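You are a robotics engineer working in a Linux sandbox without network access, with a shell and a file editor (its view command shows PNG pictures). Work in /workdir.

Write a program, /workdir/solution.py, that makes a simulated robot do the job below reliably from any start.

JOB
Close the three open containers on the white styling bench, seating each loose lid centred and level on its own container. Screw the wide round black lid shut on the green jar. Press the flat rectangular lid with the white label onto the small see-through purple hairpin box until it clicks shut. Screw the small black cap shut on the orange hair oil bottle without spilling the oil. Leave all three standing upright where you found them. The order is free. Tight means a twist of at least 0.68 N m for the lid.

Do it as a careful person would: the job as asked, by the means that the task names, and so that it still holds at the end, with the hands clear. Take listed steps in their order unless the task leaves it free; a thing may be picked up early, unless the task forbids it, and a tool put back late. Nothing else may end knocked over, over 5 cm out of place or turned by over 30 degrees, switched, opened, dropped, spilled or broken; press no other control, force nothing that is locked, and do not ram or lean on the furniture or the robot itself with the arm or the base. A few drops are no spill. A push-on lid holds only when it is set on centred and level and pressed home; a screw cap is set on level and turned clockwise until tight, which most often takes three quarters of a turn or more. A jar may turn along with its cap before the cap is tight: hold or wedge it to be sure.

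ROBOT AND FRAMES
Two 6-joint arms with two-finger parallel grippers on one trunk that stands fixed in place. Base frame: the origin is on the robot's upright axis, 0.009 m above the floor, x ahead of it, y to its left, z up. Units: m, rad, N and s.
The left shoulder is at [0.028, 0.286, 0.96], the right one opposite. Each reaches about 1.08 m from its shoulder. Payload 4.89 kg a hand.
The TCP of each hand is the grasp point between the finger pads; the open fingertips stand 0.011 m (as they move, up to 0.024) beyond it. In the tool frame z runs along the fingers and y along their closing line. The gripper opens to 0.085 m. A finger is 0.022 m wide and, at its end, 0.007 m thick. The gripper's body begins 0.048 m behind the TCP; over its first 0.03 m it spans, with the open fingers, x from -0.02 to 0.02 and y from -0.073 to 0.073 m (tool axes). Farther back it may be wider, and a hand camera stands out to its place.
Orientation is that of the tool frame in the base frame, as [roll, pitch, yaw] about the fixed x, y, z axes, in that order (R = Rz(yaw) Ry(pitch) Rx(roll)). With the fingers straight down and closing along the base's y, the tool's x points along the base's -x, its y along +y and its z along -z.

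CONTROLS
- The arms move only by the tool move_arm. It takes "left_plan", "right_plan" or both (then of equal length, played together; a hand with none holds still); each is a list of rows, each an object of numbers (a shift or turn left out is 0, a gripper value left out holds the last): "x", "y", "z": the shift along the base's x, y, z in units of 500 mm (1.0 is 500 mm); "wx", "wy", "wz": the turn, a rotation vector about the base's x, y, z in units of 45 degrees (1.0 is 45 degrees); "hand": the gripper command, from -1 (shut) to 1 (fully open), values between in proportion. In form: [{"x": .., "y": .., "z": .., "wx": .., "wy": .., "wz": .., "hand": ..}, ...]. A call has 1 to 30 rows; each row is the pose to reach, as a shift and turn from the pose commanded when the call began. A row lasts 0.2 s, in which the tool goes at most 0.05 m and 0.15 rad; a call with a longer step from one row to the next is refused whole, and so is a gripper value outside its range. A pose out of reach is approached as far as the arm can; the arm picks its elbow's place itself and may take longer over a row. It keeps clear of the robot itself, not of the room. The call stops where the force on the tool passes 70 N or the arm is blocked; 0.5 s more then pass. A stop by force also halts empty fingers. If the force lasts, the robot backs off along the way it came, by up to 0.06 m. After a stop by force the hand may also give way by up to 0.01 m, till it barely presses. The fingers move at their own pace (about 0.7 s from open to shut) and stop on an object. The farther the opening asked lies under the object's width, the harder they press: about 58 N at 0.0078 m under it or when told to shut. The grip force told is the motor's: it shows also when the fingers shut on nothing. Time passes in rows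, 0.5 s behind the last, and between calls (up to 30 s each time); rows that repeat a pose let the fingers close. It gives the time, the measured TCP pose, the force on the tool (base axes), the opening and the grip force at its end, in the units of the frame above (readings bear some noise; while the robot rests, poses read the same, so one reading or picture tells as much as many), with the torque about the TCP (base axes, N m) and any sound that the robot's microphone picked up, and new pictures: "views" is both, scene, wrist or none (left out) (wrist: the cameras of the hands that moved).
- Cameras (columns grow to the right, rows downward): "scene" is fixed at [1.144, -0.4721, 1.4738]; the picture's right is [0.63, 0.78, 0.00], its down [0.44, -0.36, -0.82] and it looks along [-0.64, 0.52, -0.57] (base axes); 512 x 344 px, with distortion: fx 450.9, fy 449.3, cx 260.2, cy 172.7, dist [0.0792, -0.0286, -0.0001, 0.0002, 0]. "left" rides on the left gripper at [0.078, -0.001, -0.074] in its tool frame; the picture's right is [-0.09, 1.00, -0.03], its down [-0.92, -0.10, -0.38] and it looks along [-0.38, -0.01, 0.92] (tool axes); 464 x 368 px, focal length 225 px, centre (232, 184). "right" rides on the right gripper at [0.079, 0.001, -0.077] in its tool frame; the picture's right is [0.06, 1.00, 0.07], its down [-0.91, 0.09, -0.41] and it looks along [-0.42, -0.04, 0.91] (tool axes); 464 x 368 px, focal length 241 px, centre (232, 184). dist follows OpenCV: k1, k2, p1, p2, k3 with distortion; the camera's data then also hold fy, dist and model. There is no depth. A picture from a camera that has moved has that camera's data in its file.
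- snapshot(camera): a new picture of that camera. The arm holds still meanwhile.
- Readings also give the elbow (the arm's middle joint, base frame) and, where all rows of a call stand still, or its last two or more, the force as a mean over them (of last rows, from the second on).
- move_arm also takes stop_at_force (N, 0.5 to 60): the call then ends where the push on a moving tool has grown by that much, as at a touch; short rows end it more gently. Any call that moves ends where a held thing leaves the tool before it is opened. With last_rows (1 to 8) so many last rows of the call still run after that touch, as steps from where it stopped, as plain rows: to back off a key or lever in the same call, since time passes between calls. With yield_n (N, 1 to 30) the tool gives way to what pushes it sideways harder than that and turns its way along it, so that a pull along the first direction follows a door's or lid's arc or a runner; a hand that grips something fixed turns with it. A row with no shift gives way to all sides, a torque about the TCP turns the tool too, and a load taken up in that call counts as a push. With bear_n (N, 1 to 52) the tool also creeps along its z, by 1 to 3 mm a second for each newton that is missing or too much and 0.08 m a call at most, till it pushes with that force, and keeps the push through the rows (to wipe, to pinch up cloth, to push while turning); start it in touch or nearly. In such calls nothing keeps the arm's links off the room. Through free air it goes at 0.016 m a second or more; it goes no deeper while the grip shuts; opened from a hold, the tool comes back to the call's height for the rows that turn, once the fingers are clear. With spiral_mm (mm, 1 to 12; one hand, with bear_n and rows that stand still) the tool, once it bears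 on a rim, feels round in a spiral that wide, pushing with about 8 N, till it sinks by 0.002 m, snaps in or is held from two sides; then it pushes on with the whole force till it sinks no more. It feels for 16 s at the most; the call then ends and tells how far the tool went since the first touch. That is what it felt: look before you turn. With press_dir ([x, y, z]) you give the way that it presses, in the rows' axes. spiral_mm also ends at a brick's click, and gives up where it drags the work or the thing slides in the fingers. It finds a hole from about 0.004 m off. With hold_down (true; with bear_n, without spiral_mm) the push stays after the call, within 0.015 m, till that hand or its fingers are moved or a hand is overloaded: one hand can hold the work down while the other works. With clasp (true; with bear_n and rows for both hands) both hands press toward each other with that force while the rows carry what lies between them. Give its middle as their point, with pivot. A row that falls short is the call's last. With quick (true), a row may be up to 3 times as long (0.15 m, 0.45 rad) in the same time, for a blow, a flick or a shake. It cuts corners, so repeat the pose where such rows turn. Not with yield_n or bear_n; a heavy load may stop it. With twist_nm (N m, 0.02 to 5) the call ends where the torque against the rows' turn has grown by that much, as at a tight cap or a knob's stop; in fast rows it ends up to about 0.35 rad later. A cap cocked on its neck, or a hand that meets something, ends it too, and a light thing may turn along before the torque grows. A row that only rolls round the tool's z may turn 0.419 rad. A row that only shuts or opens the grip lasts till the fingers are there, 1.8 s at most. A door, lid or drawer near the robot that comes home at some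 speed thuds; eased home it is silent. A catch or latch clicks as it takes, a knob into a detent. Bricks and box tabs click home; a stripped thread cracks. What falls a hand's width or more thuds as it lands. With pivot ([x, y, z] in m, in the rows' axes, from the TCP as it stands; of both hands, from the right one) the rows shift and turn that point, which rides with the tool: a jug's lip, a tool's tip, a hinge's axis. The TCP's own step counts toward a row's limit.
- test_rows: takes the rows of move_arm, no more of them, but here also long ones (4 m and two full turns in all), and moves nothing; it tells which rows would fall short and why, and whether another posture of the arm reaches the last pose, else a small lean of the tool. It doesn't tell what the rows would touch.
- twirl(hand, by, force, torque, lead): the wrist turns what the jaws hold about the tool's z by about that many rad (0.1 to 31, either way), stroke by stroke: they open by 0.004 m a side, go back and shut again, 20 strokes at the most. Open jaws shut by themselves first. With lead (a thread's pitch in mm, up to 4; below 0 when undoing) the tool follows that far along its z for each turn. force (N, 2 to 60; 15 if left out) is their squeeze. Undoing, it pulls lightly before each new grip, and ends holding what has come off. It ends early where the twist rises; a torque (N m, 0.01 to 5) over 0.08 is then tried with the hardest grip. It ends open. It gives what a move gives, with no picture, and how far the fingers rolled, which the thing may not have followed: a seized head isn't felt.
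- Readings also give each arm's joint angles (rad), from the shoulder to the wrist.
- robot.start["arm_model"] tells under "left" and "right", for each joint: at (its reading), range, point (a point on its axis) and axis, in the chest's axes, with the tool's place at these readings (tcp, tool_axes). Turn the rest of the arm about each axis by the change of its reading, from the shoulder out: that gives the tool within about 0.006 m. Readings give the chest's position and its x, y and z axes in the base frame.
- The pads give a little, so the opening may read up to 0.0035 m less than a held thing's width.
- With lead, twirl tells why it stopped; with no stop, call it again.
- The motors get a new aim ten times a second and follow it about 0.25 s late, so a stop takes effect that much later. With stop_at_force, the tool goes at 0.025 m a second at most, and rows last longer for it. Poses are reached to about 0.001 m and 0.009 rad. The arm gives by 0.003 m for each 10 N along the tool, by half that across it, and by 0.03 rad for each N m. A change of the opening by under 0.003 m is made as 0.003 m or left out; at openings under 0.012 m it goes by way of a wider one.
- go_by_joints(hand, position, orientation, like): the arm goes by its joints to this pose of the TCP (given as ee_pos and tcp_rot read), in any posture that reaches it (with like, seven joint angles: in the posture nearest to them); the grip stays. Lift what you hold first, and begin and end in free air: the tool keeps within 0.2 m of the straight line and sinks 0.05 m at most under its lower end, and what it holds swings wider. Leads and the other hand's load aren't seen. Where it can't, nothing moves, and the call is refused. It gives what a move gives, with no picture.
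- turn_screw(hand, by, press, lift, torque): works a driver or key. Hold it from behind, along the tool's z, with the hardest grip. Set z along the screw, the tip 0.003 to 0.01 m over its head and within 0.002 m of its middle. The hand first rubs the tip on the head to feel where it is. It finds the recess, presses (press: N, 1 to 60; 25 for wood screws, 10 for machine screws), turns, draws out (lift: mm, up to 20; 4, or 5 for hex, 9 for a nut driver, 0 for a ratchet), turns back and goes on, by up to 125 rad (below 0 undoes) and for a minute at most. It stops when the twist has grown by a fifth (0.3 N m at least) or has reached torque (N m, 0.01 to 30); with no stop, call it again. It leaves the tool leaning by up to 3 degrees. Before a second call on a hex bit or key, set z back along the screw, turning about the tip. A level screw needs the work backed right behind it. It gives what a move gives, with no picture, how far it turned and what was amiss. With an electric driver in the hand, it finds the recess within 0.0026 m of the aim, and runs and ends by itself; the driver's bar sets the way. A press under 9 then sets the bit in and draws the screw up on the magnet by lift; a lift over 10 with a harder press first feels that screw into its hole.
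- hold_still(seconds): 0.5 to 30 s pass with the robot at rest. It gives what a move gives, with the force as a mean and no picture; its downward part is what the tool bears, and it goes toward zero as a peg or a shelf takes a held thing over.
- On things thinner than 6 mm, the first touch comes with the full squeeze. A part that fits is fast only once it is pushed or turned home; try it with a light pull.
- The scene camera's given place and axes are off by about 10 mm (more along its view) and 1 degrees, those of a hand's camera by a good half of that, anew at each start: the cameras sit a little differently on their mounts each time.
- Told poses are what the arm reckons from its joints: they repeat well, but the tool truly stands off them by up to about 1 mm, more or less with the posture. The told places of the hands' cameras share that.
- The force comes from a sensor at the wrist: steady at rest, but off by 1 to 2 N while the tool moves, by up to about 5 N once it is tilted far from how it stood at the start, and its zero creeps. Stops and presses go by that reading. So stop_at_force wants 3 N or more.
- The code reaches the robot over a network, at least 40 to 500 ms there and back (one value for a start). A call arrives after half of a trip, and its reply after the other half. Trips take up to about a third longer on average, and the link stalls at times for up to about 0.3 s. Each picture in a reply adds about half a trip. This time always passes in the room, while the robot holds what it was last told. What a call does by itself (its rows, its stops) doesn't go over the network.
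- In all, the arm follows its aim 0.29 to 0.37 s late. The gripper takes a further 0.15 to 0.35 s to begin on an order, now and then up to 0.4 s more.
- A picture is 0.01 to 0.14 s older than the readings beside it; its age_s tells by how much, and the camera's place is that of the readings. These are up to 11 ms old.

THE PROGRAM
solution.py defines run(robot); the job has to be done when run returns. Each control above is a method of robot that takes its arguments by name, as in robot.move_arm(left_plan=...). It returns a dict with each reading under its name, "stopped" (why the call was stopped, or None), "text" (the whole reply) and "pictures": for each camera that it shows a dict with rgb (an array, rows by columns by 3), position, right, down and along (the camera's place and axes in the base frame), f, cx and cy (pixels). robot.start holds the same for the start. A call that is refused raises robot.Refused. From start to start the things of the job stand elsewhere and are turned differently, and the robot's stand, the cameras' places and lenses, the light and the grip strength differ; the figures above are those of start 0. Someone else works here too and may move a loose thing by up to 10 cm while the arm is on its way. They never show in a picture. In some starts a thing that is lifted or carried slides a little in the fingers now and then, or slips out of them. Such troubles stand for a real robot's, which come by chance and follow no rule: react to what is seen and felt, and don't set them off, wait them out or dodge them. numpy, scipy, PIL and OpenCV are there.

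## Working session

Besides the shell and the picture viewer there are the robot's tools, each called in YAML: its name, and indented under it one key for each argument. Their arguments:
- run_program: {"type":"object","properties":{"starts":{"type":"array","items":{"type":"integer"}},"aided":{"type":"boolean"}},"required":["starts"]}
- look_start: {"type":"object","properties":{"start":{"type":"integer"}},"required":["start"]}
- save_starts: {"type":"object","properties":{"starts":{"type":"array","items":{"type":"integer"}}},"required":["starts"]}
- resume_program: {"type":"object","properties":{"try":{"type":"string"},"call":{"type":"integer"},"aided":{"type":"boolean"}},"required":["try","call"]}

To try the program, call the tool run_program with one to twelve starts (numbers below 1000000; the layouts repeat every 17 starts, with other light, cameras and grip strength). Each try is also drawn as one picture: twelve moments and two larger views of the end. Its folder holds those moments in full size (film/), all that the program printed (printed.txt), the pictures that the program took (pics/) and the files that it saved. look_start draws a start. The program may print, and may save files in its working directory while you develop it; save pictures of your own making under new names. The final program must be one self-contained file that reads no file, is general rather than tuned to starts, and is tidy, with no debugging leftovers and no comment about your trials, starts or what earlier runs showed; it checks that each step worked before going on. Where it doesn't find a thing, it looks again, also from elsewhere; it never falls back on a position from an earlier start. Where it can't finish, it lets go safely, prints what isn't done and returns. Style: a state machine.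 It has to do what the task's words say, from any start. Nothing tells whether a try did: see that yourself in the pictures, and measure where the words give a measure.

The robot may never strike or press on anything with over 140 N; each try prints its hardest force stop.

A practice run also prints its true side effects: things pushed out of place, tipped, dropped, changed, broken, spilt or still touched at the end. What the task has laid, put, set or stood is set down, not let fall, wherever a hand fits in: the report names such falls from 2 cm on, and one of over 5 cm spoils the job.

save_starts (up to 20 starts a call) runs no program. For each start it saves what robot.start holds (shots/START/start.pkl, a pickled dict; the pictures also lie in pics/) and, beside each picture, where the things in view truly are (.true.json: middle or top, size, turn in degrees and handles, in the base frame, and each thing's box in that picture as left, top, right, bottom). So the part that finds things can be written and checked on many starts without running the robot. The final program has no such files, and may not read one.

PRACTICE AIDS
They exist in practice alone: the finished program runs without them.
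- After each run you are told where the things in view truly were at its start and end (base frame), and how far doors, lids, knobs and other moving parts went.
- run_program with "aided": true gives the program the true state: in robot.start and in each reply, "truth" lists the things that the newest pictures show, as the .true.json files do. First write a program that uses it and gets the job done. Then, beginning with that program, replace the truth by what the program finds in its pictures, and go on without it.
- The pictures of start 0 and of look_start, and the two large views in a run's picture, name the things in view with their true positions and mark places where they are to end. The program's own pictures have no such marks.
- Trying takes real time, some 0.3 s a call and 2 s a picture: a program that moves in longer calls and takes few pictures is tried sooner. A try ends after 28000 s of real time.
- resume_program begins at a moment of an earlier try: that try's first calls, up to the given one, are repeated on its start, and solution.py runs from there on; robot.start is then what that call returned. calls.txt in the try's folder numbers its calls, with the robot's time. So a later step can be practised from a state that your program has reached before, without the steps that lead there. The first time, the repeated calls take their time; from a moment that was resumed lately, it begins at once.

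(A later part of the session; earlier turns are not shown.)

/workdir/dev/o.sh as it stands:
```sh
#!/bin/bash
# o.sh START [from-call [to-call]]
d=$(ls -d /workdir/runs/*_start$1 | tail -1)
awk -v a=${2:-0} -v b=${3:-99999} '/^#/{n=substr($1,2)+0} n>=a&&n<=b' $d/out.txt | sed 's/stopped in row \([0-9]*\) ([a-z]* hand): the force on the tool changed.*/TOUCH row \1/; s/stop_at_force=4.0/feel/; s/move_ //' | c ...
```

```bash
cd /workdir && dev/o.sh 10 86 170 | cut -c1-260
```

```text
#86 r n1  t=180 p(835.9 -59.5 1017.1) yaw77 l0.5 F(0.1 -0.3 -0.2) Tz-0.01 w85.3 g0
#87 look r TRUE box lid[782 -310 843-850 y-118 t0]
#88 r n24  t=187 p(837.0 -59.0 1017.0) yaw-103 l0.3 F(0.2 0.0 -0.4) Tz-0.01 w85.3 g0
#89 look r
#90 r n1  t=189 p(837.0 -59.2 1017.2) yaw-103 l0.4 F(0.0 0.0 -0.3) Tz-0.01 w85.3 g0
#91 r n23  t=194 p(836.2 -59.3 902.2) yaw32 l0.3 F(0.0 0.0 -0.2) Tz0.00 w85.3 g0
#92 look r
#93 r n7 feel t=197 p(836.3 -59.6 872.5) yaw32 l0.2 F(-0.3 0.2 -0.1) Tz0.01 w85.3 g0
#94 r n4 feel t=199 p(836.6 -59.3 857.1) yaw32 l0.3 F(0.1 0.3 0.4) Tz0.01 w85.3 g0
#95 r n1  t=201 p(836.4 -59.0 857.2) yaw32 l0.2 F(0.6 -0.4 0.5) Tz0.03 w71.2 g65
#96 look r TRUE jar[835 -59 803-855 y149 t0]
  gripped 0.76 (-0.2 -0.1 0.0) (0.1 -0.3 55.2) 85.32
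#97 r n19  t=206 p(693.7 -57.0 862.4) yaw32 l0.2 F(0.1 0.0 -4.3) Tz-0.02 w71.2 g64
#98 look r TRUE jar[693 -57 808-861 y149 t0]
  load jar 0.76 0.76 (0.1 0.3 -0.1) 1.04
#99 r n17 feel t=209 p(694.1 -57.0 857.2) yaw32 l0.2 F(-0.1 -0.1 -3.3) Tz0.01 w71.2 g65 TOUCH row 6
#100 r n1  t=210 p(694.1 -57.1 857.3) yaw32 l0.2 F(0.1 0.1 -0.2) Tz0.01 w85.3 g0
#101 r n5  t=212 p(693.7 -57.2 902.5) yaw32 l0.2 F(-0.3 0.2 -0.1) Tz-0.02 w85.3 g0
  STATE hold_container jar
#102 r n12  t=215 p(693.8 -57.6 1016.8) yaw77 l0.0 F(0.2 0.0 -0.6) Tz0.01 w85.3 g0
#103 look r TRUE jar[693 -57 803-855 y149 t0]
#104 r n25  t=222 p(694.7 -57.9 1017.3) yaw-103 l0.0 F(0.2 0.1 -0.3) Tz-0.01 w85.3 g0
#105 look r
#106 r n30  t=229 p(590.1 -61.2 900.2) yaw2 l90.1 F(-1.9 1.3 -0.4) Tz-0.16 w85.3 g0
#107 r n3  t=231 p(590.2 -61.3 853.5) yaw2 l90.1 F(-1.8 1.3 -0.9) Tz-0.15 w85.3 g0
#108 r n3  t=232 p(628.0 -59.1 853.6) yaw2 l90.0 F(-2.7 1.4 -1.0) Tz-0.19 w85.3 g0
#109 r n2  t=234 p(627.5 -60.1 853.8) yaw2 l90.0 F(-2.0 1.3 -1.2) Tz-0.16 w85.3 g0
#110 r n16 feel t=238 p(690.3 -57.1 853.5) yaw2 l90.0 F(-2.3 1.4 -0.9) Tz-0.17 w85.3 g0
#111 r n1  t=240 p(690.2 -57.4 853.7) yaw2 l90.0 F(-2.6 1.4 -0.7) Tz-0.15 w71.2 g65
#112 r n1  t=241 p(690.2 -57.4 853.7) yaw2 l90.0 F(-2.1 1.2 -1.0) Tz-0.14 w85.3 g0
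#113 r n12 feel t=245 p(690.1 -57.6 825.7) yaw2 l90.0 F(-1.5 1.6 -0.5) Tz-0.21 w85.3 g0
#114 r n1  t=247 p(689.9 -57.6 825.7) yaw2 l90.0 F(-1.4 1.5 -0.7) Tz-0.20 w84.0 g64
  STATE fetch_lid jar
#115 l n19  t=252 p(667.8 -38.1 1016.5) yaw-77 l11.6 F(0.4 0.4 0.2) Tz-0.05 w85.3 g0
#116 look l
#117 l n26  t=258 p(694.4 -56.7 1017.7) yaw103 l0.3 F(0.4 0.4 -0.4) Tz0.00 w85.3 g0
#118 look l
#119 l n6  t=261 p(764.9 54.3 1016.9) yaw77 l0.2 F(0.1 0.0 -0.1) Tz-0.01 w85.3 g0
#120 look l
#121 l n25  t=267 p(764.8 53.8 1016.6) yaw-103 l0.1 F(-0.1 0.2 0.0) Tz0.00 w85.3 g0
#122 look l
#123 l n1  t=269 p(764.8 53.8 1016.6) yaw-103 l0.1 F(0.0 0.3 0.1) Tz0.00 w85.3 g0
#124 l n19  t=274 p(763.4 54.2 863.8) yaw-28 l0.1 F(0.2 0.1 0.4) Tz0.00 w85.3 g0
#125 look l
#126 l n7 feel t=276 p(763.8 54.0 831.7) yaw-28 l0.5 F(0.0 -0.1 0.1) Tz0.01 w85.3 g0
#127 l n2  t=278 p(763.7 54.4 833.0) yaw-28 l0.6 F(0.2 -0.1 0.2) Tz0.02 w85.3 g0
#128 l n2  t=279 p(763.3 54.0 831.7) yaw-28 l0.2 F(0.0 -0.2 -0.1) Tz0.00 w85.3 g0
#129 l n4 feel t=281 p(764.0 53.6 818.6) yaw-28 l0.2 F(-0.1 -0.4 0.3) Tz0.01 w85.3 g0
#130 l n1  t=283 p(764.3 53.8 819.4) yaw-28 l0.2 F(0.7 0.1 3.0) Tz0.00 w76.9 g64
#131 look l
  gripped 0.84 (-0.1 -0.4 0.0) (0.6 -0.4 17.4) 77.61
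  STATE seat_lid jar
#132 l n9  t=286 p(692.3 -57.0 896.0) yaw-28 l0.2 F(0.6 0.3 -0.2) Tz0.01 w76.9 g64
#133 look l TRUE jar[693 -57 803-856 y149 t0] jar lid[692 -56 879-894 y-129 t0]
  load jar lid 0.84 0.86 (0.1 0.2 -0.3) 0.57
#134 l n7 feel t=289 p(692.6 -56.0 876.2) yaw-28 l0.2 F(0.3 -0.2 0.3) Tz0.02 w76.9 g64
#135 l n2  t=290 p(693.5 -56.5 877.0) yaw-28 l0.2 F(-0.1 0.3 -0.1) Tz0.01 w76.9 g64
#136 l n2  t=292 p(692.7 -57.4 875.8) yaw-28 l0.2 F(0.2 0.1 0.1) Tz0.00 w76.9 g64
#137 l n18 feel t=295 p(692.7 -56.7 863.6) yaw-28 l0.2 F(-0.6 -0.7 1.3) Tz0.01 w76.4 g64 TOUCH row 11
  seat depth (-0.2 -0.1 -7.9)
  STATE tighten_lid jar
#138 twirl l n0 by=7.0 force=30 torque=0.5 lead=4 t=323 p(692.4 -56.3 861.4) yaw-73 l0.7 F(0.0 -0.1 0.0) Tz-0.01 w85.3 g0 fingers rolled: 4.485 strokes: 4 stopped: the twist at the wrist rose to the torque asked for
#139 l n1  t=325 p(692.4 -56.3 861.8) yaw-73 l0.8 F(0.0 -0.1 -0.2) Tz-0.01 w77.7 g65
#140 l n2  t=326 p(692.5 -56.4 861.8) yaw-75 l0.8 F(-0.6 0.1 0.7) Tz1.21 w77.7 g64
#141 l n1  t=328 p(692.4 -56.5 861.9) yaw-77 l0.8 F(0.0 0.3 -0.1) Tz0.02 w85.3 g0
#142 l n5  t=330 p(692.2 -56.2 906.8) yaw-77 l0.8 F(0.1 0.2 -0.5) Tz-0.02 w85.3 g0
#143 look l TRUE jar[693 -56 803-855 y136 t0] jar lid[693 -56 844-859 y-53 t0]
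  closed lid 0.60 (-0.1 1.3 4.0)
  STATE release_container jar
#144 r n1  t=332 p(689.6 -56.8 825.5) yaw2 l90.0 F(-2.3 1.9 -1.5) Tz-0.23 w85.3 g0
#145 r n14  t=335 p(589.7 -60.3 825.8) yaw2 l90.0 F(-2.2 1.2 -0.7) Tz-0.15 w85.3 g0
  STATE choose jar
  STATE take_home jar
#146 l n25  t=341 p(540.2 479.7 1071.5) yaw0 l0.3 F(0.4 -0.3 -0.3) Tz0.00 w85.3 g0
#147 r n30  t=348 p(692.0 -56.8 1017.1) yaw77 l0.2 F(0.1 0.5 -0.4) Tz-0.01 w85.3 g0
#148 look r
#149 r n24  t=354 p(692.3 -56.1 1017.1) yaw-103 l0.1 F(-0.4 0.7 -1.0) Tz0.00 w85.3 g0
#150 look r
#151 r n1  t=356 p(692.3 -56.1 1017.2) yaw-103 l0.1 F(-0.4 0.5 -0.8) Tz0.00 w85.3 g0
#152 r n23  t=362 p(694.5 -57.0 904.2) yaw32 l0.1 F(0.1 0.3 0.0) Tz0.00 w85.3 g0
#153 look r
#154 r n7 feel t=365 p(695.1 -56.0 872.8) yaw32 l0.4 F(0.0 0.3 0.4) Tz-0.01 w85.3 g0
#155 r n2  t=366 p(693.9 -56.3 873.5) yaw32 l0.1 F(0.3 0.4 -0.4) Tz0.01 w85.3 g0
#156 r n2  t=367 p(693.9 -56.4 873.4) yaw32 l0.1 F(-0.1 0.7 0.0) Tz0.01 w85.3 g0
#157 r n4 feel t=369 p(694.6 -56.5 859.0) yaw32 l0.1 F(-0.1 0.4 0.5) Tz-0.01 w85.3 g0
#158 r n1  t=371 p(694.5 -56.3 859.8) yaw32 l0.1 F(-0.3 0.4 2.7) Tz-0.03 w77.9 g64
#159 look r
  gripped 0.65 (-0.3 -0.7 0.0) (0.7 -0.4 16.8) 79.29
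#160 r n19  t=376 p(837.7 -59.1 864.3) yaw32 l0.1 F(-0.2 0.2 -4.5) Tz-0.02 w77.9 g64
#161 look r TRUE jar[836 -59 807-860 y136 t0] jar lid[836 -59 848-863 y-53 t0]
  load jar lid 0.53 0.73 (0.1 -0.1 0.8) 1.82
#162 r n16 feel t=379 p(838.0 -58.9 859.8) yaw32 l0.1 F(0.2 0.3 -2.0) Tz-0.02 w77.9 g63 TOUCH row 6
#163 r n1  t=380 p(838.0 -58.9 859.9) yaw32 l0.1 F(0.1 0.2 -0.2) Tz-0.02 w85.3 g0
#164 r n5  t=382 p(837.6 -58.9 905.0) yaw32 l0.1 F(-0.3 0.1 -0.7) Tz-0.03 w85.3 g0
  STATE choose jar
  STATE bring_to_edge bottle
#165 r n24  t=388 p(540.0 -479.9 1071.9) yaw0 l0.4 F(-0.5 0.1 -0.4) Tz0.00 w85.3 g0
#166 l n17  t=393 p(854.2 155.5 1017.2) yaw77 l0.2 F(0.1 0.2 -0.1) Tz0.00 w85.3 g0
#167 look l TRUE jar[837 -59 803-855 y136 t0] jar lid[837 -59 844-859 y-53 t0]
#168 l n24  t=399 p(855.0 155.1 1017.2) yaw-103 l0.4 F(0.1 0.4 -0.2) Tz0.00 w85.3 g0
#169 look l
#170 l n1  t=402 p(854.9 155.1 1017.1) yaw-103 l0.4 F(0.2 0.2 -0.1) Tz0.01 w40.7 g0
```

View /workdir/runs/016_start10/film.png

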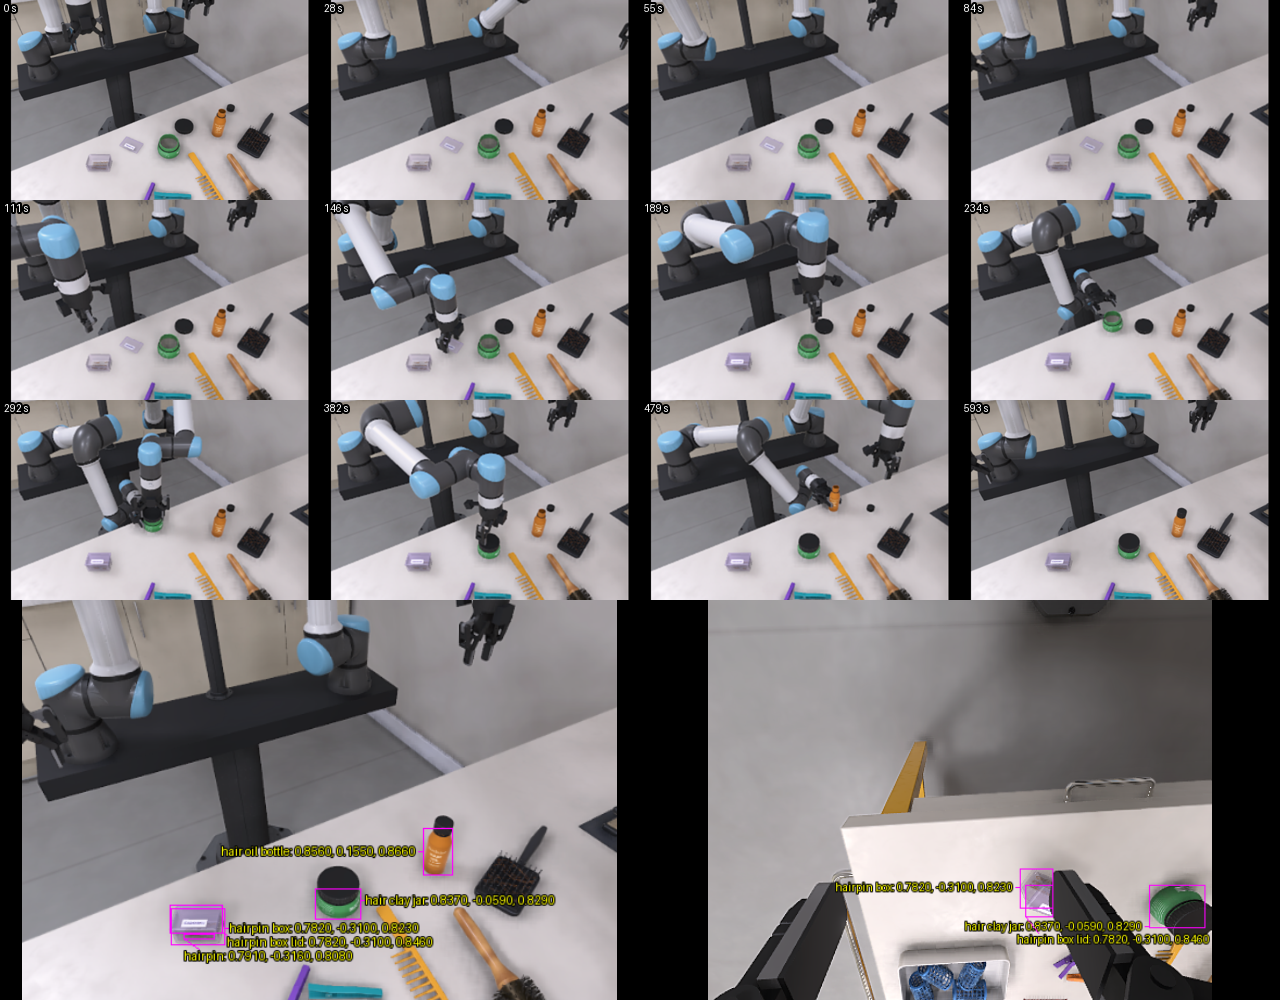

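```bash
cd /workdir && dev/o.sh 10 171 250 | cut -c1-220
```

```text
#171 l n13  t=405 p(854.6 154.8 981.7) yaw-28 l0.1 F(0.0 0.0 0.0) Tz0.00 w40.7 g0
#172 look l
#173 l n6 feel t=408 p(854.2 154.8 954.8) yaw-28 l0.1 F(-0.3 0.2 0.1) Tz0.02 w40.7 g0
#174 l n5 feel t=410 p(853.9 154.9 936.8) yaw-28 l0.1 F(0.2 -0.2 0.0) Tz0.02 w40.7 g0
#175 l n1  t=412 p(853.9 155.0 937.0) yaw-28 l0.2 F(0.0 -0.1 0.8) Tz0.03 w26.9 g65
#176 look l
  gripped 0.71 (-0.2 -0.1 0.0) (-0.1 0.5 135.0) 44.37
#177 l n22  t=417 p(685.4 152.3 941.7) yaw-28 l0.1 F(0.0 0.6 -1.2) Tz0.01 w26.9 g66
#178 look l TRUE bottle[686 153 807-935 y50 t0]
  load bottle 0.79 0.78 (-0.1 0.3 -0.7) 0.51
#179 l n17 feel t=420 p(685.6 152.5 936.8) yaw-28 l0.1 F(-0.2 -0.1 0.7) Tz0.01 w26.9 g66 TOUCH row 6
#180 l n1  t=421 p(685.6 152.5 936.8) yaw-28 l0.1 F(-0.2 0.2 0.3) Tz0.00 w40.7 g0
#181 l n5  t=423 p(685.1 152.3 981.6) yaw-28 l0.1 F(0.1 0.2 -0.6) Tz-0.02 w40.7 g0
  STATE hold_container bottle
#182 l n16  t=427 p(540.6 480.1 1072.7) yaw0 l0.2 F(0.3 -0.4 -0.3) Tz0.00 w40.7 g0
#183 r n22  t=433 p(657.6 127.5 1016.9) yaw77 l22.9 F(-0.5 0.7 0.0) Tz-0.07 w85.3 g0
#184 look r TRUE bottle[687 153 803-930 y50 t0]
#185 r n28  t=440 p(686.4 152.6 1017.2) yaw-103 l0.2 F(0.3 0.1 -0.7) Tz-0.02 w85.3 g0
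#186 look r
#187 r n30  t=447 p(583.7 149.5 895.0) yaw3 l90.0 F(-1.9 1.5 -1.2) Tz-0.18 w85.3 g0
#188 r n3  t=449 p(583.7 149.4 846.3) yaw3 l90.0 F(-2.0 1.5 -1.1) Tz-0.17 w85.3 g0
#189 r n4  t=450 p(642.2 151.4 846.5) yaw2 l89.8 F(-2.7 1.4 -1.5) Tz-0.18 w85.3 g0
#190 r n2  t=452 p(642.2 151.4 846.6) yaw2 l90.0 F(-2.6 0.9 -1.4) Tz-0.12 w85.3 g0
#191 r n11 feel t=455 p(684.0 153.4 845.6) yaw2 l90.2 F(-2.1 1.2 -1.2) Tz-0.14 w85.3 g0
#192 r n1  t=458 p(684.4 153.1 846.2) yaw2 l90.2 F(-1.8 1.4 -1.0) Tz-0.17 w42.8 g64
  STATE fetch_lid bottle
#193 l n14  t=461 p(687.9 152.6 1016.6) yaw77 l0.2 F(0.0 0.3 -0.1) Tz0.02 w40.7 g0
#194 l n1  t=463 p(687.7 152.8 1016.4) yaw77 l0.2 F(-0.3 0.4 -0.1) Tz0.03 w85.3 g0
#195 look l TRUE bottle[687 154 803-930 y50 t0]
#196 l n25  t=470 p(688.2 153.1 1017.4) yaw-103 l0.1 F(-0.1 0.0 -0.1) Tz0.02 w85.3 g0
#197 look l
#198 l n7  t=473 p(769.5 299.5 1016.8) yaw-103 l0.2 F(-0.3 -0.6 -0.1) Tz0.03 w85.3 g0
#199 look l
#200 l n25  t=479 p(769.2 299.4 1016.7) yaw77 l0.3 F(0.1 0.3 -0.1) Tz0.01 w85.3 g0
#201 look l
#202 l n1  t=481 p(769.2 299.4 1016.6) yaw77 l0.3 F(0.2 0.4 -0.2) Tz0.01 w47.3 g0
#203 l n18  t=486 p(768.9 299.5 874.6) yaw2 l0.1 F(-0.3 0.4 0.3) Tz0.01 w47.3 g0
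#204 look l
#205 l n6 feel t=488 p(768.7 298.7 847.0) yaw2 l0.1 F(-0.2 0.0 -0.1) Tz0.00 w47.3 g0
#206 l n5 feel t=490 p(769.1 298.9 829.4) yaw2 l0.1 F(-0.2 0.2 0.5) Tz0.02 w47.3 g0
#207 l n1  t=492 p(769.2 298.8 829.5) yaw2 l0.1 F(-0.2 0.2 0.2) Tz0.00 w32.8 g66
#208 look l TRUE cap[769 299 803-823 y-97 t0]
  gripped 0.96 (-0.2 -0.6 0.0) (0.6 -0.2 27.5) 33.24
  STATE seat_lid bottle
#209 l n11  t=496 p(686.7 154.0 980.9) yaw2 l0.1 F(0.1 0.7 -0.7) Tz-0.01 w32.8 g65
#210 look l TRUE cap[687 154 954-974 y-97 t0]
  load cap 0.88 0.83 (0.3 -0.1 -0.4) 0.17
#211 l n7 feel t=499 p(686.7 154.0 961.7) yaw2 l0.1 F(-0.3 0.1 0.0) Tz0.01 w32.8 g65
#212 l n22 feel t=503 p(686.6 154.0 943.6) yaw2 l0.1 F(-0.4 0.3 0.1) Tz0.02 w32.8 g66 TOUCH row 15
  seat depth (-0.1 0.3 -12.8)
  STATE tighten_lid bottle
#213 twirl l n0 by=7.0 force=30 torque=0.5 lead=4 t=531 p(686.3 153.2 940.4) yaw-40 l0.3 F(-0.2 0.1 0.1) Tz0.00 w48.7 g0 fingers rolled: 4.643 strokes: 4 stopped: the twist at the wrist rose to the torque asked for
#214 l n1  t=534 p(686.3 153.2 940.5) yaw-40 l0.3 F(0.2 0.4 0.4) Tz0.00 w32.8 g66
#215 l n2  t=535 p(686.2 153.1 940.6) yaw-42 l0.4 F(-0.7 -0.5 0.0) Tz0.86 w32.8 g65
#216 l n2  t=536 p(686.3 153.1 940.6) yaw-43 l0.5 F(-0.4 -0.5 -0.2) Tz0.99 w32.8 g66
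#217 l n1  t=538 p(686.3 153.0 940.6) yaw-44 l0.5 F(0.4 0.3 -0.4) Tz0.01 w46.8 g0
#218 l n5  t=540 p(685.7 153.2 985.8) yaw-44 l0.5 F(0.0 -0.1 -0.7) Tz-0.02 w46.8 g0
#219 look l TRUE bottle[686 154 803-930 y40 t0] cap[687 154 914-934 y-17 t0]
  closed lid 0.71 (-0.9 0.6 4.6)
  STATE release_container bottle
#220 r n1  t=542 p(684.5 153.0 846.2) yaw2 l90.3 F(-2.2 1.4 -1.5) Tz-0.20 w85.3 g0
#221 r n14  t=545 p(584.5 149.4 845.5) yaw2 l90.2 F(-1.7 1.3 -1.5) Tz-0.21 w85.3 g0
  STATE choose bottle
  STATE take_home bottle
#222 r n30  t=552 p(540.1 -480.1 1071.8) yaw-0 l0.0 F(0.0 0.4 -0.6) Tz-0.01 w85.3 g0
#223 l n11  t=556 p(686.7 153.3 1017.1) yaw-103 l0.2 F(-0.3 0.1 0.0) Tz0.03 w46.8 g0
#224 l n1  t=557 p(686.7 153.3 1017.1) yaw-103 l0.2 F(-0.1 -0.1 -0.2) Tz0.02 w85.3 g0
#225 look l TRUE cap[686 154 914-934 y-17 t0]
#226 l n24  t=563 p(686.6 153.3 1017.0) yaw77 l0.0 F(-0.1 0.1 -0.3) Tz0.01 w85.3 g0
#227 look l
#228 l n1  t=566 p(686.6 153.3 1017.0) yaw77 l0.0 F(0.0 0.0 -0.4) Tz0.01 w47.3 g0
#229 l n18  t=570 p(685.3 154.2 985.2) yaw-28 l0.0 F(-0.2 -0.3 0.2) Tz0.00 w47.3 g0
#230 look l
#231 l n6 feel t=573 p(685.2 154.0 957.8) yaw-28 l0.1 F(0.0 -0.1 0.0) Tz0.01 w47.3 g0
#232 l n5 feel t=575 p(686.4 153.6 941.0) yaw-28 l0.1 F(0.1 0.1 0.1) Tz0.03 w47.3 g0
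#233 l n1  t=576 p(686.3 153.6 941.1) yaw-28 l0.1 F(-0.1 -0.4 0.6) Tz0.03 w33.2 g65
#234 look l TRUE cap[687 154 914-934 y-17 t0]
  gripped 0.94 (-1.4 0.5 0.0) (2.2 -0.4 27.9) 34.98
#235 l n22  t=582 p(855.6 154.1 946.0) yaw-28 l0.1 F(-0.2 0.0 -1.3) Tz0.01 w33.2 g66
#236 look l TRUE bottle[856 155 807-935 y40 t0] cap[856 155 918-938 y-17 t0]
  load cap 0.76 0.86 (0.2 0.3 -0.7) 1.85
#237 l n17 feel t=585 p(855.6 153.8 941.0) yaw-28 l0.1 F(-0.5 -0.3 0.7) Tz0.02 w33.2 g66 TOUCH row 6
#238 l n1  t=586 p(855.7 153.8 941.1) yaw-28 l0.1 F(-0.4 -0.2 0.3) Tz0.01 w46.8 g0
#239 l n5  t=588 p(855.7 154.0 985.8) yaw-28 l0.1 F(0.1 -0.1 -0.3) Tz-0.02 w46.8 g0
  STATE choose bottle
  STATE stand_clear bottle
#240 l n19  t=593 p(540.3 479.5 1072.6) yaw0 l0.1 F(0.6 0.1 -0.3) Tz0.00 w46.8 g0
PRINT closed {'bottle', 'box', 'jar'} away []
```

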